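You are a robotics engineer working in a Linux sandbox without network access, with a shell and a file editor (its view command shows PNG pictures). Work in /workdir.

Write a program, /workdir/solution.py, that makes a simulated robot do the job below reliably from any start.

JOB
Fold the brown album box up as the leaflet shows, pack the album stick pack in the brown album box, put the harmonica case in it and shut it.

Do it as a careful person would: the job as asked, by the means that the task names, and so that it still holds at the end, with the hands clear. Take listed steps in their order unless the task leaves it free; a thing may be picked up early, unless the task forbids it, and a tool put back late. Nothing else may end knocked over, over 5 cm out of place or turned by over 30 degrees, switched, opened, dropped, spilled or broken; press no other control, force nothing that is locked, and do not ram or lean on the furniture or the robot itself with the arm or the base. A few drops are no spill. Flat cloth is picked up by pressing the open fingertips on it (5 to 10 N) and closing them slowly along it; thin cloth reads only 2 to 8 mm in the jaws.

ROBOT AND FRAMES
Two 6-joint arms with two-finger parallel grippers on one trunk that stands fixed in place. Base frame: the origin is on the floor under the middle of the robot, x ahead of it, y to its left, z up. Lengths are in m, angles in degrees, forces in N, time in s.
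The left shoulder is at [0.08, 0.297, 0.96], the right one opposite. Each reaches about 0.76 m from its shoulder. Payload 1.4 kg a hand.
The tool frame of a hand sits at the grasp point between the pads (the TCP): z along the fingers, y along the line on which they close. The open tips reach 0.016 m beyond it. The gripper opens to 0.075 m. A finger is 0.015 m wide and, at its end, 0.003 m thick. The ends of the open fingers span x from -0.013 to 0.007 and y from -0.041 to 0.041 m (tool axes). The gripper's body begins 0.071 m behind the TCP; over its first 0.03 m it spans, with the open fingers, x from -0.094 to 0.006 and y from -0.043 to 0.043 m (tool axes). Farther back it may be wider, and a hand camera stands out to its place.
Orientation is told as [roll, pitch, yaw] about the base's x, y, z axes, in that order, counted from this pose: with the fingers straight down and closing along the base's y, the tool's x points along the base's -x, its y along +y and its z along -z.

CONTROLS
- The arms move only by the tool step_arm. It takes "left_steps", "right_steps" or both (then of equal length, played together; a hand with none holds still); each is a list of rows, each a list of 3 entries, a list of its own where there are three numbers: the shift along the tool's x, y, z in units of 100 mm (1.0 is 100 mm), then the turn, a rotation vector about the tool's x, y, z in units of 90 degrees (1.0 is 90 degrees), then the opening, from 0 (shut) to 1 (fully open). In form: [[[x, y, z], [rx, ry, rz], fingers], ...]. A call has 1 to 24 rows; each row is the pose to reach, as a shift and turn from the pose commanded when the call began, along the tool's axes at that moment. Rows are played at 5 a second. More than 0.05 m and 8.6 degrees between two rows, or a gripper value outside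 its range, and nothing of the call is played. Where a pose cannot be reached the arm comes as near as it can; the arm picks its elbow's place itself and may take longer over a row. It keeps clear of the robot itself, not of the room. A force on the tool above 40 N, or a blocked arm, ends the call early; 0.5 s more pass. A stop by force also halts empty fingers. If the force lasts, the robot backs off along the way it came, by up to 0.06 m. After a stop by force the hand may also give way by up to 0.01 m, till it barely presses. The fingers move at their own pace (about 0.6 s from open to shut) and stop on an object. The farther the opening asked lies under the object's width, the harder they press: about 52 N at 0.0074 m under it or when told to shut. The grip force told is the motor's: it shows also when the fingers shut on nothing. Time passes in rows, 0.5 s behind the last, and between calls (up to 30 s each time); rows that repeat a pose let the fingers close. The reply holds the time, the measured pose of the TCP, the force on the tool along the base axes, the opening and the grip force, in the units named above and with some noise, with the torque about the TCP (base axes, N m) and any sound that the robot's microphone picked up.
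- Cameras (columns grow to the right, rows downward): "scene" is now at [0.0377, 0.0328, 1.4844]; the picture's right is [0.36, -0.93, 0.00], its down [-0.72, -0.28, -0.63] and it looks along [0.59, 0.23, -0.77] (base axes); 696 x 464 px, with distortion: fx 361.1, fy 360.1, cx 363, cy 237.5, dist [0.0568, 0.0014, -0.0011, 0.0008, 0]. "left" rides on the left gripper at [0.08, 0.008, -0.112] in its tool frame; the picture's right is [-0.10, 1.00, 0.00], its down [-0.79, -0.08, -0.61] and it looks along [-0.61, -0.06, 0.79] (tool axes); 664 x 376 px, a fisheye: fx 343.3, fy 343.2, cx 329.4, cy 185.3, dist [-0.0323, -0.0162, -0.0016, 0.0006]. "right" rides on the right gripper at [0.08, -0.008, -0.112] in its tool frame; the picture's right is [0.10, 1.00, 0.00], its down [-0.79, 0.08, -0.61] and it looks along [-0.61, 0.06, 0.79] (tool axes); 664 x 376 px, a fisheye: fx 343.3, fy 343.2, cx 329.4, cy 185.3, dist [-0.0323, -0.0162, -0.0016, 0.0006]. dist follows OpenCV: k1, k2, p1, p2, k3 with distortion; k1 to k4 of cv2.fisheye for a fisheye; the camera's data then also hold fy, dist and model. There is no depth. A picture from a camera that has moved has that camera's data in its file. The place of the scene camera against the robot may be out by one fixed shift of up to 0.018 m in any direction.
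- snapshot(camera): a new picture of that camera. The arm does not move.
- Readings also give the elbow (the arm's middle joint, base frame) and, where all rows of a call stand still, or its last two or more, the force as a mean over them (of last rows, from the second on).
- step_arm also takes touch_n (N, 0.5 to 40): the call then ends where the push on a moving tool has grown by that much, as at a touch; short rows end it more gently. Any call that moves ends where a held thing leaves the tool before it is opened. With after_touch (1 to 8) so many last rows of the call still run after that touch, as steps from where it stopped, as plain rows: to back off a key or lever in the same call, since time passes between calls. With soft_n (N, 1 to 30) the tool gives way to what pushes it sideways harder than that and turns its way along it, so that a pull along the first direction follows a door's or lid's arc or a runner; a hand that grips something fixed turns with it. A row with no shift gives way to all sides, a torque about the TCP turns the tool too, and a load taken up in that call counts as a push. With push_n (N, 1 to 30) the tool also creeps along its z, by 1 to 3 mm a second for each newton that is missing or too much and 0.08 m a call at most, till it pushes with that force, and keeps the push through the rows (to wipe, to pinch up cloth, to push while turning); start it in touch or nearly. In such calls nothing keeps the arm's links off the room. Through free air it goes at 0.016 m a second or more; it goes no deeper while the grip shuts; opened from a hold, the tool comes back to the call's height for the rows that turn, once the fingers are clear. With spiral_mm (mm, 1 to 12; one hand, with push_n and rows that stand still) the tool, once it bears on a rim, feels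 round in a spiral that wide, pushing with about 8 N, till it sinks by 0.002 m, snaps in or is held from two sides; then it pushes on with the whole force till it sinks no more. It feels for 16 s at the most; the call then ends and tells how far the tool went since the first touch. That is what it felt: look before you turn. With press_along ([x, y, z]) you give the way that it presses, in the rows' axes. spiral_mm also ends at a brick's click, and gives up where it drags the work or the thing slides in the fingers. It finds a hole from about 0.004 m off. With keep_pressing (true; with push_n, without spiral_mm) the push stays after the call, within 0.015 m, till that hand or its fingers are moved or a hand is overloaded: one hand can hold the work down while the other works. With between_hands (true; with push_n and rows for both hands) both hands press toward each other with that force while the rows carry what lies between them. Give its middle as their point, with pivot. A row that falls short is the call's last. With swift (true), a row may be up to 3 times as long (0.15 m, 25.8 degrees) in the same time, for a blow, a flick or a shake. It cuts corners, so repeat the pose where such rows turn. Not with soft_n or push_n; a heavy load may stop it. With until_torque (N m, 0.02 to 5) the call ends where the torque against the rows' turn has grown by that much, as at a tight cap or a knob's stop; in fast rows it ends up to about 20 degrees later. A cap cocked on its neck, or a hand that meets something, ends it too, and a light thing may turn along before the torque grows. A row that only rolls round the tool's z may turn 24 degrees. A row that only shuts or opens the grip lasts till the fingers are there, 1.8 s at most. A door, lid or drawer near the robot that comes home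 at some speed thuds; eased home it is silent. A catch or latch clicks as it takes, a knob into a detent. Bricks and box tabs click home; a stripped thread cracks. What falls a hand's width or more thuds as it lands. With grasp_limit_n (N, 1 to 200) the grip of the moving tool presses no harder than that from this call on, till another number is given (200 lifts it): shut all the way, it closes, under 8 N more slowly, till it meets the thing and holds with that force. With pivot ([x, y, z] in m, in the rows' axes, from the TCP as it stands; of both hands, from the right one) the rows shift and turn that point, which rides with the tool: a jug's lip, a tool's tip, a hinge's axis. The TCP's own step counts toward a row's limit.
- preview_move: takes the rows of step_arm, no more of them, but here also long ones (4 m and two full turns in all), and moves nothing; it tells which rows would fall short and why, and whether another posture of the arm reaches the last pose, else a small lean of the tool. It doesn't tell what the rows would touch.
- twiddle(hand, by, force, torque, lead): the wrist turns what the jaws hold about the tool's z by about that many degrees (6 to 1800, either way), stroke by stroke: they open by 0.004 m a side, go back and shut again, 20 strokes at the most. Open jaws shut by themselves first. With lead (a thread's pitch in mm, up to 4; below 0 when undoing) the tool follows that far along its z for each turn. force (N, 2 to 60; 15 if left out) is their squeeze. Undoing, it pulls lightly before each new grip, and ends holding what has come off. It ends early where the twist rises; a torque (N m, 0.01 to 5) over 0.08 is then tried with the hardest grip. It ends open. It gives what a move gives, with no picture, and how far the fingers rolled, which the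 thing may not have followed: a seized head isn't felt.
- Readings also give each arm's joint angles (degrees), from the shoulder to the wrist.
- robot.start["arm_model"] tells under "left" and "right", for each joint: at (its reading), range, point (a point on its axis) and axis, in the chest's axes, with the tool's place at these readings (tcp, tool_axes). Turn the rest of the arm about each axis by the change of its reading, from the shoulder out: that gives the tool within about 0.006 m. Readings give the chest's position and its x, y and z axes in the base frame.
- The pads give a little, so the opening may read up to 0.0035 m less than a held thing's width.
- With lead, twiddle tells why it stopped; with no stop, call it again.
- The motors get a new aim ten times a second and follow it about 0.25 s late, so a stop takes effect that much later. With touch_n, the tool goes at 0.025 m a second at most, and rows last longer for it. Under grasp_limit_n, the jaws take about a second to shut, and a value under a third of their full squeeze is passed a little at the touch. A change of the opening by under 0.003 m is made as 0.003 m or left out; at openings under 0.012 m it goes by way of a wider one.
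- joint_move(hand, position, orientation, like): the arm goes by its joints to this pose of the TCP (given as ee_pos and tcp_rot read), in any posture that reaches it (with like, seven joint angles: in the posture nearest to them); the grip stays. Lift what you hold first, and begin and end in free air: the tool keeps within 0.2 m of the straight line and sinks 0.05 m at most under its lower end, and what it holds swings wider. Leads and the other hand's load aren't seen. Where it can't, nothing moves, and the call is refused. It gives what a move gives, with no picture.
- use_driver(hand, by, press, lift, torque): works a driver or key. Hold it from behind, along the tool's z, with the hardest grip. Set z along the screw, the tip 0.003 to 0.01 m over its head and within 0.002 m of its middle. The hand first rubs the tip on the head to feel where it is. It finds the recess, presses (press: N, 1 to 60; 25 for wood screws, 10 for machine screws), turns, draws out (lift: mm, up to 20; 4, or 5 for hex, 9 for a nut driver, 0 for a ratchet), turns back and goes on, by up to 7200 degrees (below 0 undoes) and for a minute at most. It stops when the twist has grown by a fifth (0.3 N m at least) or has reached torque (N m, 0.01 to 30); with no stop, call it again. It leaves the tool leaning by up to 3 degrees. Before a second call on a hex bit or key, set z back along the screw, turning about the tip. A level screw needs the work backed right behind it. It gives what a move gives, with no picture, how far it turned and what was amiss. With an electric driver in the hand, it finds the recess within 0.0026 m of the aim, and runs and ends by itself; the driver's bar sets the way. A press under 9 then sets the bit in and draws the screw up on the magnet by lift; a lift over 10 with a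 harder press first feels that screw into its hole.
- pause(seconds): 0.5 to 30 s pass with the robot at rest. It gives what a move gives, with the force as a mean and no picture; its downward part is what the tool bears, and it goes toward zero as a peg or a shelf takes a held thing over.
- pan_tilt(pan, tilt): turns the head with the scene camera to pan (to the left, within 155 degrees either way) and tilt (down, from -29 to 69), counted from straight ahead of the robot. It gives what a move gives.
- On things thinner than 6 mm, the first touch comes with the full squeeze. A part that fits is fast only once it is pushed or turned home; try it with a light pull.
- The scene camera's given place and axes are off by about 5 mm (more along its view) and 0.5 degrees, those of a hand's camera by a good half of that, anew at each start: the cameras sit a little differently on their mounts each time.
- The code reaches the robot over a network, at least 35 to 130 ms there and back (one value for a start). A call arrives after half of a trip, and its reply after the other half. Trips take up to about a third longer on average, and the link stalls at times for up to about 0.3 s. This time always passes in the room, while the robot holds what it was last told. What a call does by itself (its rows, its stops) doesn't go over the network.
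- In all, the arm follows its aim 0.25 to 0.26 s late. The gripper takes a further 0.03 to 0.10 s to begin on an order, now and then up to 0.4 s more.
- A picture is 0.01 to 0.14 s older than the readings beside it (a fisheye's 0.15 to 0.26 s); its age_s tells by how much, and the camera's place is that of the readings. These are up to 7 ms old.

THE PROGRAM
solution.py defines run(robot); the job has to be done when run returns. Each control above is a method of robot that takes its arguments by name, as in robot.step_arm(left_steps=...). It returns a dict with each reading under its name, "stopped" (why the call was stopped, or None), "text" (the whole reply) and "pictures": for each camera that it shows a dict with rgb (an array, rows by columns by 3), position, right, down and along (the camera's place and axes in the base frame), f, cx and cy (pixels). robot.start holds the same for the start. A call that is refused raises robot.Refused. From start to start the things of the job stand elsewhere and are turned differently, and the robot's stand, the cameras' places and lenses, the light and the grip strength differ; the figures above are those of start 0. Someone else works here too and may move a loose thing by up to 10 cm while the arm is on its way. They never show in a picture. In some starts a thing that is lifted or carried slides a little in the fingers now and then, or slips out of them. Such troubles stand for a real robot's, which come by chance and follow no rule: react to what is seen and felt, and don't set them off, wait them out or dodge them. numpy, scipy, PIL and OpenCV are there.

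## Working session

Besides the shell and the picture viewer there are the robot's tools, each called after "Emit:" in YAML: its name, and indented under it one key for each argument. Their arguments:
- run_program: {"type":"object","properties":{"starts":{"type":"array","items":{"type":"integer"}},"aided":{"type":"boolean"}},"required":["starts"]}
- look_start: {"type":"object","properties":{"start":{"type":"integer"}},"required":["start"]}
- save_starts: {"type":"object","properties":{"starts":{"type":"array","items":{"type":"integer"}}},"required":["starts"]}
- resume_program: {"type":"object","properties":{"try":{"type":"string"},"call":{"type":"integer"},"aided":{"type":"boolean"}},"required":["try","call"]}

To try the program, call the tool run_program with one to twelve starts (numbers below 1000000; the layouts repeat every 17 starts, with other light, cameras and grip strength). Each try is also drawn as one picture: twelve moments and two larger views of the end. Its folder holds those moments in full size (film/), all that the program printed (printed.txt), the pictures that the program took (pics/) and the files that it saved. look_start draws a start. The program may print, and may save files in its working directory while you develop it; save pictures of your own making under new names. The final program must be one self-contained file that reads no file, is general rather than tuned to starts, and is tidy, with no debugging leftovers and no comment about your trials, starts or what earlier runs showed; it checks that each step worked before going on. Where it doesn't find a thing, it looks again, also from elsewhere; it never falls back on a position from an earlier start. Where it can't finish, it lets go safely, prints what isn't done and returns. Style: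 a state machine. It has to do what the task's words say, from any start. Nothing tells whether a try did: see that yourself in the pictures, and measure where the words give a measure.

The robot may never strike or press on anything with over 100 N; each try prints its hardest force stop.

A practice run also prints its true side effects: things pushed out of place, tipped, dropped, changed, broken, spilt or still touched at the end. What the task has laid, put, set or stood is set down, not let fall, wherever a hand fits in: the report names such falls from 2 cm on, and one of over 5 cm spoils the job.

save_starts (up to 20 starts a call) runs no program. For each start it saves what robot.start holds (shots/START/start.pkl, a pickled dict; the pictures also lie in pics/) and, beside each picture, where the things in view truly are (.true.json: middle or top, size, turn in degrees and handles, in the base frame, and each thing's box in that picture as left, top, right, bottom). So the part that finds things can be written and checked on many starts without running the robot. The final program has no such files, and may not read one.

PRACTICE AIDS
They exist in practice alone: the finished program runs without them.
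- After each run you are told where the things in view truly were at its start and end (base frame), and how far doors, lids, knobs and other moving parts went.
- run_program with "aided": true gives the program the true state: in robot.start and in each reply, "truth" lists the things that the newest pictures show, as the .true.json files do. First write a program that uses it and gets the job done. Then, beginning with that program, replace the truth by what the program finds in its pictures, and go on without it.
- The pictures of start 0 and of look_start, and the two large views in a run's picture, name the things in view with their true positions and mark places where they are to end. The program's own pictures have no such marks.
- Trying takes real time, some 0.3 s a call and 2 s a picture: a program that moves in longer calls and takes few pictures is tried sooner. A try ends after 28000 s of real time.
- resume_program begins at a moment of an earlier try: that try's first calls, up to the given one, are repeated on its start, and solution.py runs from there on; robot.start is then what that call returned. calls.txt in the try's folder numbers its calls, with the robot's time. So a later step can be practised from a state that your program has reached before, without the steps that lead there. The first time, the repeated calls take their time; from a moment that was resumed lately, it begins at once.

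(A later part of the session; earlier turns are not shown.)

```bash
cd /workdir; ls runs | tail -15; sed -n '/^== pack 0/,$p' runs/100_start87/log.txt | head -150 | cut -c1-220
```

```text
099_start81
099_start82
099_start83
100_start101
100_start60
100_start77
100_start85
100_start86
100_start87
100_start88
100_start89
100_start90
100_start91
100_start92
100_start93
== pack 0 call 238 t=517 beL=89 beR=92 front=89 feL=90 feR=90 inner=94 lid=4 sL=91 sR=90 top=86
ROOM [('r', 'album stick pack', 0, 0)] '25') [411.8 -43.6  23. ]
239 travel R w75
240 LOOK r ok 0.84 dbox[-4.5 -1.2  0.1]
241 travel R w75
242 ITEM album r [ 502.8 -153.8] -14 true [ 507. -150.  749.] 166
243 take R (38,-135,4) w69
244 take R (38,-135,3) w53
245 take R (38,-135,2) w49 g21
246 carry R (39,-136,69) w49 g21
247 carry R (6,-69,67) w49 g20
248 carry R (-32,7,69) w49 g20
249 carry R (-36,12,16) w49 g21
250 carry R (-38,11,6) w49 g21
251 release R (-38,11,4) w64
252 release R (-40,12,78) w64
253 travel R w75
254 ITEM album r [373.  -46.5] 114 true [378. -46. 752.] -67
== pack 1 call 254 t=550 
255 travel R w75
ROOM [('l', 'harmonica case', 180, 35)] '23') [411.5 -43.2  23.1]
256 travel L w75
257 LOOK l ok 0.73 dbox[-7.6 -3.3 -0.5]
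258 travel L w75
259 ITEM harmo l no true [600. -13. 751.] 167
260 travel L w75
261 travel L w75
262 pan_tilt
264 ITEM harmo s [595.6 -27.8] 165 true [600. -13. 751.] 167
== pack 2 call 264 t=573 
ROOM [('l', 'harmonica case', 180, 35)] '23') [408.4 -45.3  22.5]
265 travel L w75
266 LOOK l ok 0.80 dbox[-7.1 -2.6 -0.5]
267 travel L w75
268 ITEM harmo l no true [600. -13. 751.] 167
269 travel L w75
270 travel L w75
271 pan_tilt
273 ITEM harmo s [595.6 -27.6] 165 true [600. -13. 751.] 167
== pack 3 call 273 t=590 
ROOM [('l', 'harmonica case', 180, 35)] '23') [408.9 -44.6  22.5]
274 travel L w75
275 LOOK l ok 0.77 dbox[-7.9 -3.  -0.6]
276 travel L w75
277 ITEM harmo l no true [600. -13. 751.] 167
278 travel L w75
279 travel L w75
280 pan_tilt
282 ITEM harmo s [595.3 -27.4] 166 true [600. -13. 751.] 167
== pack 4 call 282 t=608 
ROOM [('l', 'harmonica case', 180, 35)] '23') [408.2 -45.   22.5]
283 travel L w75
284 LOOK l ok 0.74 dbox[-6.  -1.4 -0.5]
285 travel L w75
286 ITEM harmo l no true [600. -13. 751.] 167
287 travel L w75
288 travel L w75
289 pan_tilt
291 ITEM harmo s [595.3 -27.3] 166 true [600. -13. 751.] 167
== pack 5 call 291 t=626 
ROOM [('l', 'harmonica case', 180, 35)] '23') [410.1 -43.4  22.6]
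292 travel L w75
293 LOOK l ok 0.76 dbox[-6.4 -1.5 -0.5]
294 travel L w75
295 ITEM harmo l no true [600. -13. 751.] 167
296 travel L w75
297 travel L w75
298 pan_tilt
300 ITEM harmo s [595.7 -27.4] 165 true [600. -13. 751.] 167
== pack 6 call 300 t=643 
ROOM [('l', 'harmonica case', 180, 35)] '23') [409.7 -43.5  22.6]
301 travel L w75
302 LOOK l ok 0.77 dbox[-6.4 -0.9 -0.4] lid=1/4
303 travel L w75
304 ITEM harmo l no true [600. -13. 751.] 167
305 travel L w75
306 travel L w75
307 pan_tilt
309 ITEM harmo s [595.7 -27.4] 165 true [600. -13. 751.] 167
== pack 7 call 309 t=661 
ROOM [('l', 'harmonica case', 180, 35)] '23') [409.6 -42.9  22.6]
310 travel L w75
311 LOOK l ok 0.79 dbox[-6.6 -1.5 -0.6] lid=1/4
312 travel L w75
313 ITEM harmo l no true [600. -13. 751.] 167
314 travel L w75
315 travel L w75
316 pan_tilt
318 ITEM harmo s [595.6 -27.3] 165 true [600. -13. 751.] 167
== pack 8 call 318 t=679 
ROOM [('l', 'harmonica case', 180, 35)] '23') [409.5 -43.5  22.5]
319 travel L w75
320 LOOK l ok 0.76 dbox[-7.9 -2.7 -0.7] lid=1/4
321 travel L w75
322 ITEM harmo l no true [600. -13. 751.] 167
323 travel L w75
324 travel L w75
325 pan_tilt
327 ITEM harmo s [595.3 -27.2] 166 true [600. -13. 751.] 167
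== pack 9 call 327 t=696 
ROOM [('l', 'harmonica case', 180, 35)] '23') [408.2 -44.8  22.4]
328 travel L w75
329 LOOK l ok 0.79 dbox[-6.1 -1.  -0.5] lid=1/4
330 travel L w75
331 ITEM harmo l no true [600. -13. 751.] 167
332 travel L w75
333 travel L w75
334 pan_tilt
336 ITEM harmo s [595.3 -27.3] 166 true [600. -13. 751.] 167
== pack 10 call 336 t=714 
ROOM [('l', 'harmonica case', 180, 35)] '23') [409.9 -43.   22.6]
337 travel L w75
338 LOOK l ok 0.77 dbox[-7.1 -1.5 -0.5] lid=1/4
339 travel L w75
340 ITEM harmo l no true [600. -13. 751.] 167
341 travel L w75
342 travel L w75
343 pan_tilt
345 ITEM harmo s [595.3 -27.2] 166 true [600. -13. 751.] 167
== pack 11 call 345 t=732 
ROOM [('l', 'harmonica case', 180, 35)] '23') [409.  -43.6  22.6]
346 travel L w75
347 LOOK l ok 0.78 dbox[-6.  -0.2 -0.5] lid=1/4
348 travel L w75
349 ITEM harmo l no true [600. -13. 751.] 167
350 travel L w75
351 travel L w75
352 pan_tilt
354 ITEM harmo s [595.7 -27.2] 166 true [600. -13. 751.] 167
== pack 12 call 354 t=750 
ROOM [('l', 'harmonica case', 180, 35)] '23') [410.  -42.3  22.6]
355 travel L w75
356 LOOK l ok 0.79 dbox[-7.4 -1.9 -0.6] lid=1/4
357 travel L w75
358 ITEM harmo l no true [600. -13. 751.] 167
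359 travel L w75
360 travel L w75
361 pan_tilt
363 ITEM harmo s [595.8 -27.2] 166 true [600. -13. 751.] 167
== pack 13 call 363 t=767 
ROOM [('l', 'harmonica case', 180, 35)] '23') [408.6 -43.9  22.5]
364 travel L w75
365 LOOK l ok 0.78 dbox[-6.4 -1.4 -0.6] lid=1/4
366 travel L w75
367 ITEM harmo l no true [600. -13. 751.] 167
368 travel L w75
369 travel L w75
370 pan_tilt
372 ITEM harmo s [595.8 -27.2] 166 true [600. -13. 751.] 167
== pack 14 call 372 t=785 
```

```bash
cd /workdir/dev; cat src/70_job.py
```

```text
# ---------------------------------------------------------------- the job

EARS = ("front ear L", "front ear R", "back ear L", "back ear R")
LOCKED = {"front": 89.4, "top": 85, "inner": 94, "side L": 89.3, "side R": 89.3, "front ear L": 89.6, "front ear R": 89.6}


class Job(Bench):
    """The states of the job. Each does one piece of work, looks at what came of it and names the next state."""

    # What is left to do in each state, and how often it may be entered.
    STATES = {
        "survey": ("find the blank and the items", 1),
        "calibrate": ("measure the hands against the blank", 1),
        "sides": ("fold the sides up", 40),
        "ears": ("turn the ears in", 20),
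        "front": ("roll the front wall over the ears and lock it", 8),
        "seam": ("make sure that the front wall is locked", 12),
        "pack": ("pack the items", 16),
        "fetch": ("draw an item nearer", 8),
        "wings": ("fold the lid's wings and flap", 40),
        "lid": ("bring the lid over", 5),
        "tuck": ("tuck the flap in and press the lid shut", 10),
        "check": ("make sure that the lid stays shut", 6),
    }

    AFTER_SETBACK = {"front": "seam", "lid": "check", "tuck": "check"}

    def __init__(self, robot):
        super().__init__(robot)
        self.goals = {}         # how far each crease is to be overbent next time
        self.ironed = dict.fromkeys(CREASES, 0)
        self.pressings = 0      # how often the front wall was pressed to lock it
        self.cast = None        # the arms that shut the lid, and their ways
        self.steps = {}
        flips, leans = (1, -1), (0, 10, -10, 20, -20)
        for crease in ("side L", "side R"):
            self.steps[crease] = Role(ROOT, Folder, [crease], (0, 25, -25), flips, leans)
        for crease in EARS:
            self.steps[crease] = Role(ROOT, EarTurner, [crease], flips, (0, 15, 30))
        self.steps["front"] = Relay(Role(["left"], Pitcher, *Pitcher.WAYS), Role(["left"], Presser, *Presser.WAYS),
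                                    Role(["right"], Roller, *Roller.WAYS))
        for crease, along in (("wing R", -15), ("wing L", 15), ("flap", 0)):
            self.steps[crease] = Role(ROOT, Folder, [crease], [along], flips, leans)
        self.steps["lid"] = Duet(Role(["left"], Closer, *Closer.WAYS), Role(["right"], Tucker, *Tucker.WAYS))

    def ahead(self, step):
        """This step and the next few that are still to be done."""
        later = list(self.steps)[list(self.steps).index(step) + 1:]
        return [self.steps[name] for name in [step] + [n for n in later if n not in CREASES or self.angle(n) < 75][:6]]

    # -- finding things

    def survey(self, attempt):
        self.park_both()
        belief, chart = self.belief, Chart(WORKSPACE, 0.75, 0.005)
        blank = Chart((0, 0), 0.37, 0.005).fill(CARD.slabs(CARD.frames((0, 0, 0), {})), 0.02)
        for view in self.head_views():
            footing, _ = chart.search(chart.warp(belief.camera(view)[0], view.card), blank, 180)
            belief.reset(belief.part["box"], [*footing.place[:2] * 1000, footing.turn], (30, 30, 5))
            x, cov, share = belief.fit_card(view, belief.x, (5, 3, 3))
            if share > 0.55:
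                belief.x, belief.cov, self.overview = x, cov, view
                if self.map_table():
                    return "calibrate"
        raise Trouble("the blank, the items and the leaflet are not all to be seen")

    def map_table(self):
        """Reads the table, the leaflet and the items from the head's picture."""
        camera, items = self.belief.camera(self.overview)[0], packing_list()
        table, leaflet = find_table_and_leaflet(self.overview, camera, self.belief.frames())
        if table is None or not all(item.find(self.overview, camera, table) for item in items):
            return False
        self.site, self.loose = Site(table, leaflet), items
        return True

    def calibrate(self, attempt):
        for hand in ("right", "left"):
            arm, seen = self.call_on(hand), 0
            for place, lean, roll, bank in (((-10, 30, 150), 10, 0, 0), ((-30, -20, 110), 20, 70, 10),
                                            ((-20, 60, 120), 0, -70, -10), ((-10, -40, 90), 30, -20, 0)):
                at = on_card(self.belief.frames(), *place)
                away = (at - ROOT[hand]) * (1, 1, 0)
                at += unit(away) * (np.clip(np.linalg.norm(away), 0.3, 0.47) - np.linalg.norm(away))
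                pose = Pose(at, rot(unit(away) * bank) @ facing(bearing(away), lean, roll), FULL_OPEN)
                if self.site.room(hand, [pose])[0] > 5:
                    self.travel(arm, pose)
                    view = self.rig.view(hand)
                    if not seen:
                        self.belief.fit_fingers(view)
                    seen += locate(self.belief, view, span=0.06, turn=8)
            if not seen:
                raise Trouble(f"the {hand} hand's camera does not find the blank")
        self.belief.reset(self.belief.part["jitter"], 0, Belief.JITTER)
        self.map_table()
        self.planner, self.overview = Planner(self.site, self.belief.box), None
        return "sides"

    def sight(self, item, arm, pose):
        """Measures an item with a hand's camera; tells whether it lay where it was thought to."""
        before = item.footing
        self.travel(arm, pose)
        if self.spot_items([item], self.rig.view(arm.hand)):
            turn = wrap(item.footing.turn - before.turn, 180)
            item.footing = Footing(item.footing.place, before.turn + turn)
            return np.linalg.norm(item.footing.place - before.place) < 0.02 and abs(turn) < 12
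        self.park_both()
        if not any(self.spot_items([item], view) for view in self.head_views()):
            raise Trouble(f"the {item.name} is not to be seen")
        return False

    # -- folding

    def fold(self, crease, overbend):
        """Gives a short panel the one stroke that suits how far up it stands."""
        (arm, way), = self.make_room(self.ahead(crease))
        stroke, angle = self.get_ready(arm, Folder, way), self.angle(crease)
        under = [stroke.toe((stroke.length + 8, up), stroke.scooping_tilt(angle), 50) for up in (0, 50)]
        if angle >= 42:
            goal = stroke.iron(arm, angle, self.goals.get(crease, overbend))
            self.touched(**{crease: (angle - 8, 75, 110)})
        elif stroke.edge_height(angle) > 12 and self.site.room(arm.hand, under)[0] > 2:
            stroke.scoop(arm, angle)
            self.touched(**{crease: (0, 54, 75)})
        else:
            stroke.lift(arm, angle)
            self.touched(**{crease: (0, angle + 12, 55)})
        self.get_ready(arm, Folder, way)
        if angle >= 42:
            self.goals[crease] = min(goal + np.clip(1.6 * (88 - self.angle(crease)), 4, 12), 172)
        if angle < 65 and self.angle(crease) < angle + 2:
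            self.steps[crease].shun(arm, way)
        self.ironed[crease] += angle >= 65

    def stands(self, crease, least):
        """Whether a panel is far enough up; a little less will do for each time that it has been gone over."""
        return self.angle(crease) >= least - 3 * self.ironed[crease] and crease not in self.unsure

    def sides(self, attempt):
        low = [side for side in ("side L", "side R") if not self.stands(side, 84)]
        if not low:
            return "ears"
        self.fold(max(low, key=lambda side: (self.angle(side) > 8, self.steps[side].best(self.site, [self.belief.box])[0])),
                  145)
        return "sides"

    def ears(self, attempt):
        for crease in EARS:
            least, overbend = (79, 148) if crease.startswith("front") else (83, 158)
            if (self.angle(crease) < least or crease in self.unsure) and self.goals.get(crease, 0) < 180:
                if crease.startswith("back") and not self.locked and self.route_for(self.ahead(crease))[1] < 6:
                    continue        # there is room for this ear only once the front is folded
                (arm, way), = self.make_room(self.ahead(crease))
                self.look(arm, EarTurner(self.belief.frames(), *way).vantage(self.angle(crease)))
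                if self.angle(crease) >= least:
                    return "ears"
                goal = min(self.goals.get(crease, overbend), 166)
                EarTurner(self.belief.frames(), *way).swing(arm, self.angle(crease), goal)
                self.touched(**{crease: (0, 85, 110)})
                self.look(arm, EarTurner(self.belief.frames(), *way).vantage(85))
                self.goals[crease] = self.goals.get(crease, overbend) + 9 * (self.angle(crease) > 65)
                return "ears"
        return "pack" if self.locked else "front"

    def front(self, attempt):
        (holder, grip), (arm, way) = self.make_room(self.ahead("front"))
        self.park(holder)
        roller = self.get_ready(arm, Roller, way)
        self.travel(arm, roller.pose((170, 170), 0, -30, 0))
        hold, roller = self.get_ready(holder, Pitcher, grip), Roller(self.belief.frames(), *way)
        if self.angle("front") < 30 and min(self.angle(ear) for ear in EARS[:2]) < 70:
            return "ears"
        hold.hinge = np.clip(max(78.3 + 56.7 * cos(self.angle(ear)) for ear in EARS[2:]), HALF_Y, 131)  # ears prop it up
        hold.take(holder)
        planned = roller.origin
        if not roller.roll(arm, holder, hold, self.angle("front"), self.angle("top") + self.angle("inner")):
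            raise Setback
        hold.origin = holder.here().at - (hold.pose(0).at - hold.origin)
        hold.leave(holder)
        self.belief.reset(self.belief.part["box"], self.belief.box + (roller.origin - planned) * (1000, 1000, 0), (5, 5, 3))
        self.belief.x = self.belief.bent(self.belief.x, LOCKED)
        for sequel in self.steps["front"].sequels(self.site, self.belief.box, ("right", way))[:4]:
            presser = Presser(self.belief.frames(), *sequel)
            if self.travel(holder, presser.pose(45)) and holder.glide(presser.pose(8)):
                break
            self.park(holder)
        else:
            raise Setback
        roller.lock(arm, holder, presser)
        self.pressings += 1
        self.park(holder)
        self.travel(arm, roller.vantage())
        return "seam"

    def seam(self, attempt):
        clicked = self.rig.clicks >= 2
        self.touched(back=(0, 5, 20))
        if not (clicked and self.glance(self.arms["right"], 0.04, 6)):
            self.park_both()
            guesses = [((45, 60, 85), (25, 50, 80)), ((30, 50, 80), (0, 10, 25)), ((0, 3, 30), (0, 1, 10))] \
                + [((80, 89, 92), (83, 90, 96))] * bool(self.pressings or clicked)
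            self.tell_apart(None, [dict(front=front, top=roll, inner=roll, back=(0, 6, 20))
                                   for front, roll in guesses[::-1 if clicked else 1]])
            if self.angle("front") < 84 or not clicked and self.angle("top") + self.angle("inner") < 160:
                self.rig.clicks = 0
                self.touched(**{ear: (20, self.angle(ear), 105) for ear in EARS[:2]})
                return "front"
            if not clicked and self.pressings < 3:
                return "front"
        self.locked = list(LOCKED)
        self.belief.reset([self.belief.slot(crease) for crease in LOCKED], list(LOCKED.values()), 0.05)
        return "ears"

    # -- packing

    def grasps(self, item, hand, lean):
        """The room that a hand with this lean has at an item, and the footing from which it has the most."""
        packer, rated = Packer(self.belief.frames(), item, 0, lean), []
        for turn in (0, 180):
            footing = Footing(item.footing.place, item.footing.turn + turn)
            low = packer.pose(footing, 0, 16)
            rated.append((min(self.site.room(hand, [low, packer.pose(footing, 60, 16), packer.vantage(footing)])[0],
                              self.leeway(low.tcp, low.R, low.width, item) + 4), footing))
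        return max(rated, key=lambda r: r[0])

    def carrying_room(self, hand, way):
        """The room that a hand has all the way from an item to its berth, less what that way costs."""
        packer = Packer(self.belief.frames(), *way)
        room, footing = self.grasps(packer.item, hand, packer.lean)
        poses = packer.outline + packer.way(hand, footing, self.obstacles(packer.item))
        room = min(room + 6, self.site.room(hand, poses)[0])
        return room - packer.cost * np.clip(room / 20, 0, 0.7)

    def is_in_box(self, item):
        corners = (item.corners() - on_card(self.belief.frames(), 0, 0, 0)) @ self.belief.frames()[0][0]
        return (abs(corners).max(0)[:2] < (0.09, 0.072)).all()

    def pack(self, attempt):
        if not self.loose:
            return "wings"
        item = self.loose[0]
        role = Role(ROOT, Packer, [item], *Packer.WAYS)
        role.strokes = {cast: packer for cast, packer in role.strokes.items()
                        if self.grasps(item, cast[0][0], packer.lean)[0] > 6}
        if not role.strokes or self.planner.chart(role).max() < 6:
            return "fetch"
        self.make_room([role] + self.ahead("wing R"))
        room, hand, way = max(((self.carrying_room(hand, way), hand, way) for (hand, way), in role.strokes),
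                              key=lambda r: r[0])
        if room < 1:
            return "fetch"
        arm = self.call_on(hand)
        packer = self.get_ready(arm, Packer, way)
        item.footing = self.grasps(item, hand, packer.lean)[1]
        if not self.sight(item, arm, packer.vantage(item.footing)):
            return "pack"
        self.watcher = None
        set_down = packer.take(arm) and packer.carry(arm, self.obstacles(item))
        if set_down:
            item.footing = packer.berth
        packer.release(arm)
        self.sight(item, arm, packer.vantage(item.footing))
        if set_down and self.is_in_box(item):
            self.loose.remove(item)
        self.touched()
        return "pack"

    def fetch(self, attempt):
        item, rated = self.loose[0], []
        if self.is_in_box(item):
            self.loose.remove(item)
            return "pack"
        for hand, (lean, roll) in product(ROOT, Puller.WAYS):
            puller, start = Puller(hand, item, lean, roll), item.footing.place
            low = puller.pose(start, press=4)
            room = min(self.site.room(hand, [low, puller.pose(start, 35)])[0], self.leeway(low.tcp, low.R, 0, item))
            if room > 2:
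                goal, worth = self.clear_spot(puller)
                rated.append((worth + 6 * min(room, 10) - lean / 4, puller, goal))
        if not rated:
            raise Trouble(f"the {item.name} is out of reach")
        _, puller, goal = max(rated, key=lambda r: r[0])
        arm, start = self.call_on(puller.hand), item.footing.place
        outlook = ROOT[arm.hand] + unit((start - ROOT[arm.hand]) * (1, 1, 0)) * min(
            np.linalg.norm((start - ROOT[arm.hand])[:2]) - 0.04, 0.56)
        pose = Pose((*outlook[:2], TABLE + 0.11), facing(bearing(start - ROOT[arm.hand]), 25), FULL_OPEN)
        if self.sight(item, arm, pose):
            self.travel(arm, puller.pose(item.footing.place, 35))
            puller.draw(arm, goal)
            item.footing = Footing(goal, item.footing.turn)
            self.sight(item, arm, Pose(goal + EZ * 0.11, facing(bearing(goal - ROOT[arm.hand]), 10), FULL_OPEN))
        return "pack"

    def clear_spot(self, puller):
        """The best place to which an item can be drawn, and its worth."""
        item, root, things = puller.item, ROOT[puller.hand], self.obstacles(puller.item)[:, :2]
        start, rim = item.footing.place, item.top()[::2] - item.footing.place
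        goals = start + [(*polar(r, a), 0) for r in np.arange(0.04, 0.3, 0.025) for a in range(0, 360, 15)]
        reach, apart = np.linalg.norm((goals - root)[:, :2], axis=1), cKDTree(things)
        clear = apart.query((np.linspace(start, goals, 9)[:, :, None] + rim)[..., :2])[0].min(-1)
        clear = np.minimum(clear, self.site.clearance(np.linspace(start, goals, 9)) - 0.06)
        worth = 1000 * (np.minimum(clear[-1], 0.045) * 3 + np.minimum(self.site.inside_edge(goals), 0.1) * 2
                        - np.maximum(abs(reach - 0.41) - 0.05, 0) - np.linalg.norm(goals - start, axis=1) / 10)
        worth -= 1000 * ((clear.min(0) < np.minimum(clear[0] - 0.003, 0.015)) | (self.site.inside_edge(goals) < 0.05))
        for i in np.argsort(-worth)[:70]:
            way = [puller.pose(place) for place in np.linspace(start, goals[i], 8)[1:]]
            if self.site.room(puller.hand, [puller.pose(goals[i], up) for up in (0, 50)])[0] > 4 \
                    and min(self.leeway(pose.tcp, pose.R, 0, item) for pose in way) > 8:
                return goals[i], worth[i]
        return start, -1000

    # -- shutting

    def wings(self, attempt):
        for crease, least in (("wing R", 42), ("wing L", 42), ("flap", 38), ("wing L", 88), ("wing R", 88)):
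            if not self.stands(crease, least):
                self.fold(crease, 164)
                return "wings"
        return "lid"

    def lid_angles(self):
        return [self.angle(crease) for crease in ("back", "lid", "flap")]

    def watch_lid(self, total, flap):
        """Measures the lid, which should stand at about these angles, by the few edges that the tucking hand sees."""
        self.belief.reset(self.belief.slot("back"), 89, 1.5)
        self.touched(lid=(total - 103, total - 89, total - 75), flap=flap)
        return self.glance(self.cast[1][0], least=0.52)

    def lid(self, attempt):
        (closer, reach), (arm, way) = self.cast = self.make_room(self.ahead("lid"))
        self.park(closer)
        tucker, start = self.get_ready(arm, Tucker, way), self.lid_angles()[:2]
        lid = self.get_ready(closer, Closer, reach) if sum(start) < 35 else Closer(self.belief.frames(), *reach)
        self.travel(closer, lid.entry(*start))
        tucker.hold_down(arm)
        taken = arm.here().at
        misses = 0
        for went in lid.sweep(closer, *start):
            misses += not went
            if misses > 2 or (abs(arm.here().at - taken) > (0.025, 0.025, 0.012)).any():
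                raise Setback
        lid.origin = lid.origin + (arm.here().at - taken) * (1, 1, 0)
        if not lid.settle(closer):
            lid.leave(closer)
            raise Setback
        arm.glide(tucker.hold(press=2), tucker.pose((15, 66), 0, -40, 0), tucker.pose((45, 85), 0, -45, 0), tucker.aside())
        return "tuck"

    def set_ajar(self):
        """Lets the closing hand bring the lid to where the flap can be bent under; tells whether the lid was seen."""
        ((closer, reach), (arm, way)), seen = self.cast, False
        for _ in range(3):
            if self.watch_lid(Closer.AJAR, (30, min(self.angle("flap"), 60), 75)):
                lid, total, seen = Closer(self.belief.frames(), *reach), sum(self.lid_angles()[:2]), True
                lid.bear(closer, total)
                for _ in range(2):
                    self.rig.follow({closer: lid.astride(lid.AJAR)}, 0.012)
                    closer.lead = closer.lead * EZ
                if abs(total - lid.AJAR) < 5:
                    break
            elif not seen:
                arm.glide(Tucker(self.belief.frames(), *way).aside(0.03))
        return seen

    def tuck(self, attempt):
        (closer, reach), (arm, way) = self.cast
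        if self.set_ajar():
            back, _, flap = self.lid_angles()
            if not Tucker(self.belief.frames(), *way).bend(arm, closer, back, Closer.AJAR, flap):
                return "tuck"
            self.watch_lid(156, (85, 95, 105))
            tucker = Tucker(self.belief.frames(), *way)
            tucker.lower(arm, closer)
            tucker.press(arm)
            if not self.is_shut(arm, ((88, 60, 55),)):
                return "tuck"
        Closer(self.belief.frames(), *reach).leave(closer)
        self.let_go()
        return "check"

    def is_shut(self, arm, other_ways):
        """Whether the lid is down, rather than standing in one of these other ways."""
        self.tell_apart(arm, [dict(back=(back - 12, back, min(back + 12, 91)), lid=(lid - 15, lid, lid + 15),
                                   flap=(15, flap, 95)) for back, lid, flap in ((89, 85, 87), *other_ways)])
        return sum(self.lid_angles()[:2]) > 172

    def check(self, attempt):
        self.rig.call("pause", seconds=10)
        sprung = ((89, 55, 55), (62, 52, 55), (40, 60, 55), (50, 20, 55), (25, 15, 55), (5, 15, 55))
        return "done" if self.is_shut(None, sprung) else "lid"

    def work(self, state="survey"):
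        entered = dict.fromkeys(self.STATES, 0)
        try:
            while state != "done":
                if entered[state] == self.STATES[state][1]:
                    raise Trouble("it did not come right in several tries")
                entered[state] += 1
                try:
                    state = getattr(self, state)(entered[state] - 1)
                except Setback:
                    self.let_go()
                    state = self.AFTER_SETBACK.get(state, state)
            print("The box is folded, packed and shut.")
        except (Trouble, self.rig.robot.Refused) as trouble:
            left = [task for task, _ in list(self.STATES.values())[list(self.STATES).index(state):]]
            print(f"Stopped, as {trouble}. Not done: {'; '.join(left)}.")
            self.let_go()


def run(robot):
    Job(robot).work()
```

```bash
cd /workdir/dev; cat src/35_find.py; sed -n '/^== pack 0/,$p' ../runs/100_start89/log.txt | head -50 | cut -c1-200
```

```text
# ---------------------------------------------------------------- finding things on the table

class Chart:
    """A square map of the table's plane; columns run along x and rows along y."""

    def __init__(self, middle, half, cell):
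        self.middle, self.cell, self.count = np.array(middle[:2], float), cell, int(half / cell)
        self.shape = (2 * self.count + 1,) * 2

    def warp(self, camera, image, falloff=0):
        """The picture laid on the table; far parts count for less by this power of their distance."""
        k = np.arange(-self.count, self.count + 1) * self.cell
        ground = np.dstack([*np.meshgrid(self.middle[0] + k, self.middle[1] + k), np.full(self.shape, TABLE)])
        rays = unit(ground - camera.place)
        pixels = np.where((rays @ camera.axes[2] > 0.1)[..., None], camera.project(ground), -9)
        laid = cv2.remap(image.astype(np.float32), pixels.astype(np.float32), None, cv2.INTER_LINEAR)
        return laid * (abs(rays[..., 2]) ** falloff).astype(np.float32) if falloff else laid

    def fill(self, polygons, ring=0):
        """Ones within the polygons, and minus ones in a ring of this width round them."""
        mask = np.zeros(self.shape, np.float32)
        for polygon in polygons:
            corners = (np.array(polygon)[:, :2] - self.middle) / self.cell + self.count
            cv2.fillConvexPoly(mask, cv2.convexHull(np.round(corners * 8).astype(np.int32)), 1, shift=3)
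        size = 2 * int(ring / self.cell) + 1
        return 2 * mask - cv2.dilate(mask, cv2.getStructuringElement(cv2.MORPH_ELLIPSE, (size, size)))

    def overlay(self, level, stencil, turns):
        """The footing of the stencil's middle at which it agrees best with the map, and how well."""
        best, middle = (-np.inf,), (len(stencil) - 1) / 2
        for turn in turns:
            turned = cv2.warpAffine(stencil, cv2.getRotationMatrix2D((middle, middle), -turn, 1), stencil.shape)
            _, score, _, corner = cv2.minMaxLoc(cv2.matchTemplate(level.astype(np.float32), turned, cv2.TM_CCORR))
            best = max(best, (score, corner, turn))
        place = self.middle + (np.array(best[1]) + middle - self.count) * self.cell
        return Footing(place, best[2]), best[0] / abs(stencil).sum()

    def search(self, level, stencil, span):
        rough = self.overlay(level, stencil, range(-span, span + 1, 4))[0]
        return self.overlay(level, stencil, rough.turn + np.arange(-3, 3.1))


def shadow(camera, points):
    """Where the rays from the camera through these points meet the table."""
    rays = points - camera.place
    return camera.place + rays * ((TABLE - camera.place[2]) / np.minimum(rays[..., 2:], -0.01))


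def rectangle(length, width):
    return np.array([(1, 1, 0), (-1, 1, 0), (-1, -1, 0), (1, -1, 0)]) * (length / 2, width / 2, 0)


class Footing:
    """Where a thing stands on the table and how it is turned."""

    def __init__(self, place, turn):
        self.place, self.turn, self.R = np.array([*place[:2], TABLE]), turn, rot(EZ * turn)

    def world(self, points):
        return self.place + np.asarray(points) @ self.R.T

    def local(self, points):
        return (points - self.place) @ self.R


WORKSPACE = (0.5, 0.15)
TABLE_SIZE = np.array([0.80, 0.935])
LEAFLET = np.array([(x, y, z) for x, z in ((0, 0), (0.134, 0.265), (0.193, 0)) for y in (-0.21, 0.21)])


def overlay_card(belief, view, x, span, turn):
    """Slides and turns the card's shadow over the picture; gives the state at which it lies best."""
    camera, box = belief.camera(view, x)[0], belief.part["box"]
    cell, middle = 0.0025 if camera.fisheye and turn < 20 else 0.005, x[box][:2] / 1000
    chart = Chart(middle, 0.4 + span, cell)
    stencil = Chart(middle, 0.4, cell).fill([shadow(camera, slab) for slab in CARD.slabs(belief.frames(x))], 0.02)
    footing, _ = chart.search(chart.warp(camera, view.card, 2 * camera.fisheye), stencil, turn)
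    x = x.copy()
    x[box] = (*footing.place[:2] * 1000, x[box][2] + footing.turn)
    return x


def scan_crease(belief, view, x, crease, low, high):
    """Tries a crease's angles against the picture; gives the states with the likeliest, the best first."""
    camera, moving = belief.camera(view, x)[0], carried_by(crease)
    still, scores = np.zeros(view.card.shape, np.uint8), []
    for i, slab in enumerate(CARD.slabs(belief.frames(x))):
        if i not in moving:
            paint_hull(still, camera, slab)
    flutes = np.minimum(view.flutes, 0.2) * (1 - view.blind)
    states = [belief.bent(x, {crease: angle}) for angle in np.arange(low, high + 1, 2.5)]
    for frames in map(belief.frames, states):
        slabs, mask = CARD.slabs(frames), still.copy()
        for i in moving:
            paint_hull(mask, camera, slabs[i])
        _, pixels, normals = CARD.rims(frames, camera, moving)
        beside = np.maximum(sample(flutes, pixels + normals * 6), sample(flutes, pixels - normals * 6))
        scores.append(view.card[mask > 0].sum() + 400 * (sample(flutes, pixels) - beside).sum())
    scores -= 5 * np.minimum(abs(np.array(states) - x)[:, belief.slot(crease)], 20)       # for want of a clear sign
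    tops = ndimage.maximum_filter1d(scores, 5)
    return [states[i] for i in np.argsort(scores)[::-1] if scores[i] == tops[i]][:2]


def spill(belief, view, x):
    """How much card the picture shows just outside the model, and lacks within it, as a share of the model."""
    camera, mask = belief.camera(view, x)[0], np.zeros(view.card.shape, np.uint8)
    for slab in CARD.slabs(belief.frames(x)):
        paint_hull(mask, camera, slab)
    outside, inside = (cv2.distanceTransform(m, cv2.DIST_L2, 3) for m in (1 - mask, mask))
    extra = (view.card > 0.5) & (outside > 2) & (outside < (35 if camera.fisheye else 12))
    lacking = (view.card < -0.5) & (inside > 3) & (view.brown > -0.06) & (view.rgb.sum(2) > 150)
    return (extra | lacking).sum() / ((mask > view.blind).sum() + 1)


def fit_from(belief, view, x, unsure):
    """Fits the card from this state on; the merit is the share of edges that fit, less tolls for spill and going far."""
    trial, box = belief.copy(), belief.part["box"]
    for crease in unsure:
        trial.reset(belief.slot(crease), x[belief.slot(crease)], 6)
    trial.loosen(box, np.maximum(abs(x - belief.x)[box] - (8, 8, 3), 0))
    x, cov, share = trial.fit_card(view, x, (10, 6, 3, 3) if view.name != "scene" else (5, 3, 3))
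    far = np.clip(np.linalg.norm((x - belief.x)[box] * (1, 1, 3)) / 1000 - 0.01, 0, 0.06)
    return Fit(share - far - spill(belief, view, x), x, cov)


def second_thoughts(belief, view, fit, unsure, crease):
    """Scans a crease anew from a fit; gives the best fit, with a handicap for those that the scan does not favour."""
    slot, states = belief.slot(crease), scan_crease(belief, view, fit.x, crease, *unsure[crease])
    fits = [fit] + [fit_from(belief, view, x, unsure) for x in states if abs(x[slot] - fit.x[slot]) > 5]
    return max(fits, key=lambda fit: fit.merit - 0.06 * (abs(fit.x[slot] - states[0][slot]) > 5))


def best_fit(belief, view, unsure, span, turn):
    """The best of the fits that begin where the card should be, and where its shadow lies best."""
    unfolded, best = belief.bent(belief.x, {crease: low for crease, (low, _) in unsure.items()}), Fit(0, None, None)
    for x, slid in [(belief.x, True), (belief.x, False)] + [(unfolded, True)] * bool(unsure):
        x = overlay_card(belief, view, x, span, turn) if slid else x
        for crease, limits in unsure.items():
            x = scan_crease(belief, view, x, crease, *limits)[0]
        fit = fit_from(belief, view, overlay_card(belief, view, x, 0.01, 0) if slid and unsure else x, unsure)
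        for crease in unsure:
            fit = second_thoughts(belief, view, fit, unsure, crease)
        best = max(best, fit, key=merit)
        if best.merit > 0.85:
            break
    return best


def locate(belief, view, unsure=None, span=0.03, turn=4, least=0.6):
    """Brings the belief into line with a picture; `unsure` gives the range of each crease that may be anywhere in it."""
    return belief.adopt(best_fit(belief, view, unsure or {}, span, turn), least)


def best_guess(belief, view, guesses, span, turn):
    """Locates the card from each of several guesses at its creases, and keeps what fits best."""
    fits = []
    for guess in guesses:
        trial = belief.copy()
        trial.x = belief.bent(belief.x, {crease: likely for crease, (_, likely, _) in guess.items()})
        fits.append(best_fit(trial, view, {crease: (low, high) for crease, (low, _, high) in guess.items()}, span, turn))
        if fits[-1].merit > 0.9:
            break
    return belief.adopt(max(fits, key=merit))


def find_table_and_leaflet(view, camera, frames):
    """The table is the patch of the colour that surrounds the card; the leaflet's foot is a straight gap in it."""
    chart, frame = Chart(WORKSPACE, 1.1, 0.005), Chart((0, 0), 0.68, 0.005)
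    seen = chart.warp(camera, 1 - view.blind) > 0.99
    brown, light = (chart.warp(camera, image) for image in (view.brown, np.log(view.rgb.sum(2) + 1)))
    card = chart.fill(CARD.slabs(frames), 0.01) != 0
    around = (chart.fill(CARD.slabs(frames), 0.05) != 0) & ~card & seen
    alike = np.minimum((0.016 - abs(brown - np.percentile(brown[around], 35))) / 0.006,
                       (0.45 - abs(light - np.median(light[around]))) / 0.1)
    alike = np.where(card, 1, np.clip(alike, -1, 1) * seen)
    top = frame.fill([rectangle(*TABLE_SIZE)], 0.05)
    table, _ = chart.search(np.maximum(alike, -0.3), top, 90)
    foot = frame.fill([rectangle(0.12, 0.42) + (0.06, 0, 0)], 0.03)
    foot[:, frame.count + 6:] = np.maximum(foot[:, frame.count + 6:], 0) / 3
    leaflet, score = chart.search(-alike * chart.fill([table.world(rectangle(*TABLE_SIZE - 0.04))]), foot, 100)
    hidden = chart.fill([shadow(camera, leaflet.world(LEAFLET))])
    table, _ = chart.overlay(alike * (1 - hidden) + hidden * 0.3, top, leaflet.turn + np.arange(-2, 3.0))
    return (table, leaflet) if score > 0.6 else (None, None)


class Item:
    """A thing to be packed: a block that is told by its colour."""

    DIRECTIONS = np.array([(cos(a), sin(a)) for a in range(0, 360, 12)])

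    def __init__(self, name, size, colour, berth):
        self.name, self.dimensions, self.colour, self.berth = name, np.array(size), np.array(colour), berth
        self.size, self.footing = self.dimensions, None

    def corners(self, footing=None, size=None):
        return (footing or self.footing).world((CUBE + EZ) * (self.size if size is None else size) / 2)

    def top(self):
        grid = [(x, y, 1) for x in np.linspace(-0.5, 0.5, 11) for y in np.linspace(-0.5, 0.5, 5)]
        return self.footing.world(grid * self.size)

    def find(self, view, camera, table):
        """Fits the block, flat or on edge, to the patch of its colour; tells whether it was there."""
        patch = (view.tint(self.colour.T).min(-1) > 0.13) & (view.blind == 0)
        patch = cv2.morphologyEx(patch.astype(np.uint8), cv2.MORPH_CLOSE, np.ones((3, 3), np.uint8))
        cut = cv2.dilate(np.pad(view.blind[2:-2, 2:-2], 2, constant_values=1), np.ones((5, 5), np.uint8))
        fits = []
        for outline in cv2.findContours(patch, cv2.RETR_EXTERNAL, cv2.CHAIN_APPROX_NONE)[0]:
            pixels = outline[:, 0]
            ground = shadow(camera, camera.place + camera.rays(pixels))
            area = cv2.contourArea(cv2.convexHull(ground[:, :2].astype(np.float32))) / self.dimensions[:2].prod()
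            if not 0.4 < area < 3.5 or (abs(table.local(ground.mean(0))[:2]) > TABLE_SIZE / 2 + 0.04).any():
                continue
            extent = ground[:, :2] @ self.DIRECTIONS.T
            whole = cut[tuple(pixels[extent.argmax(0)].T[::-1])] == 0
            if whole.mean() < 0.6:
                continue

            def misfit(x, size):
                edge = shadow(camera, self.corners(Footing(x[:2] / 1000, x[2]), size))[:, :2] @ self.DIRECTIONS.T
                excess = (edge.max(0) - extent.max(0)) * 1000 - blur
                return np.where(excess > 0, excess * (0.05 + 0.6 * whole), excess)

            blur = np.linalg.norm(ground.mean(0) - camera.place) / camera.focal[0] * 500
            axis = np.linalg.svd(ground[:, :2] - ground[:, :2].mean(0), full_matrices=False)[2][0]
            for size, handicap in ((self.dimensions, 1), (self.dimensions[[0, 2, 1]], 3)):
                fit = least_squares(misfit, [*ground.mean(0)[:2] * 1000, np.arctan2(axis[1], axis[0]) / RAD],
                                    loss="soft_l1", args=(size,))
                fits.append((abs(fit.fun).mean() * handicap, Footing(fit.x[:2] / 1000, fit.x[2]), size))
        error, footing, size = min(fits, key=lambda fit: fit[0], default=(np.inf, None, None))
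        if error < 5:
            self.footing, self.size = footing, size
        return error < 5


def packing_list():
    return [Item("album stick pack", (0.085, 0.05, 0.018), [(1.1, -1.1, 0), (3.7, -7.4, 3.7)], -31),
            Item("harmonica case", (0.108, 0.036, 0.023), [(-1.4, 0, 1.4)], 39)]
== pack 0 call 239 t=547 beL=83 beR=90 front=89 feL=90 feR=90 inner=93 sL=92 sR=89 top=86
ROOM [('r', 'album stick pack', 0, 10)] '24') [386.9  23.3  27.2]
240 travel R w75
241 LOOK r ok 0.92 dbox[3.2 0.2 0.4]
242 travel R w75
243 ITEM album r no true [519. -67. 749.] 87
244 travel R w75
245 pan_tilt
247 ITEM album s [522.6 -74.3] -93 true [519. -67. 749.] 87
== pack 1 call 247 t=564 
ROOM [('r', 'album stick pack', 0, 10)] '24') [387.7  22.7  27.1]
248 travel R w75
249 travel R w75
250 LOOK r ok 0.91 dbox[2.7 0.9 0.5]
251 travel R w75
252 ITEM album r no true [519. -67. 749.] 87
253 travel R w75
254 pan_tilt
256 ITEM album s [522.5 -74.4] -93 true [519. -67. 749.] 87
== pack 2 call 256 t=582 
ROOM [('r', 'album stick pack', 0, 10)] '24') [387.2  23.5  27.2]
257 travel R w75
258 travel R w75
259 LOOK r ok 0.92 dbox[2.6 0.8 0.5]
260 travel R w75
261 ITEM album r no true [519. -67. 749.] 87
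262 travel R w75
263 pan_tilt
265 ITEM album s [522.4 -74.2] -93 true [519. -67. 749.] 87
== pack 3 call 265 t=599 
ROOM [('r', 'album stick pack', 0, 10)] '24') [387.   23.4  27.3]
266 travel R w75
267 travel R w75
268 LOOK r ok 0.90 dbox[3.3 0.  0.4]
269 travel R w75
270 ITEM album r no true [519. -67. 749.] 87
271 travel R w75
272 pan_tilt
274 ITEM album s [522.4 -74.5] -93 true [519. -67. 749.] 87
== pack 4 call 274 t=616 
ROOM [('r', 'album stick pack', 0, 10)] '24') [387.8  22.6  27.1]
275 travel R w75
276 travel R w75
277 LOOK r ok 0.93 dbox[3.2 0.3 0.4]
278 travel R w75
279 ITEM album r no true [519. -67. 749.] 87
280 travel R w75
281 pan_tilt
283 ITEM album s [522.4 -74.5] -93 true [519. -67. 749.] 87
== pack 5 call 283 t=634 
```

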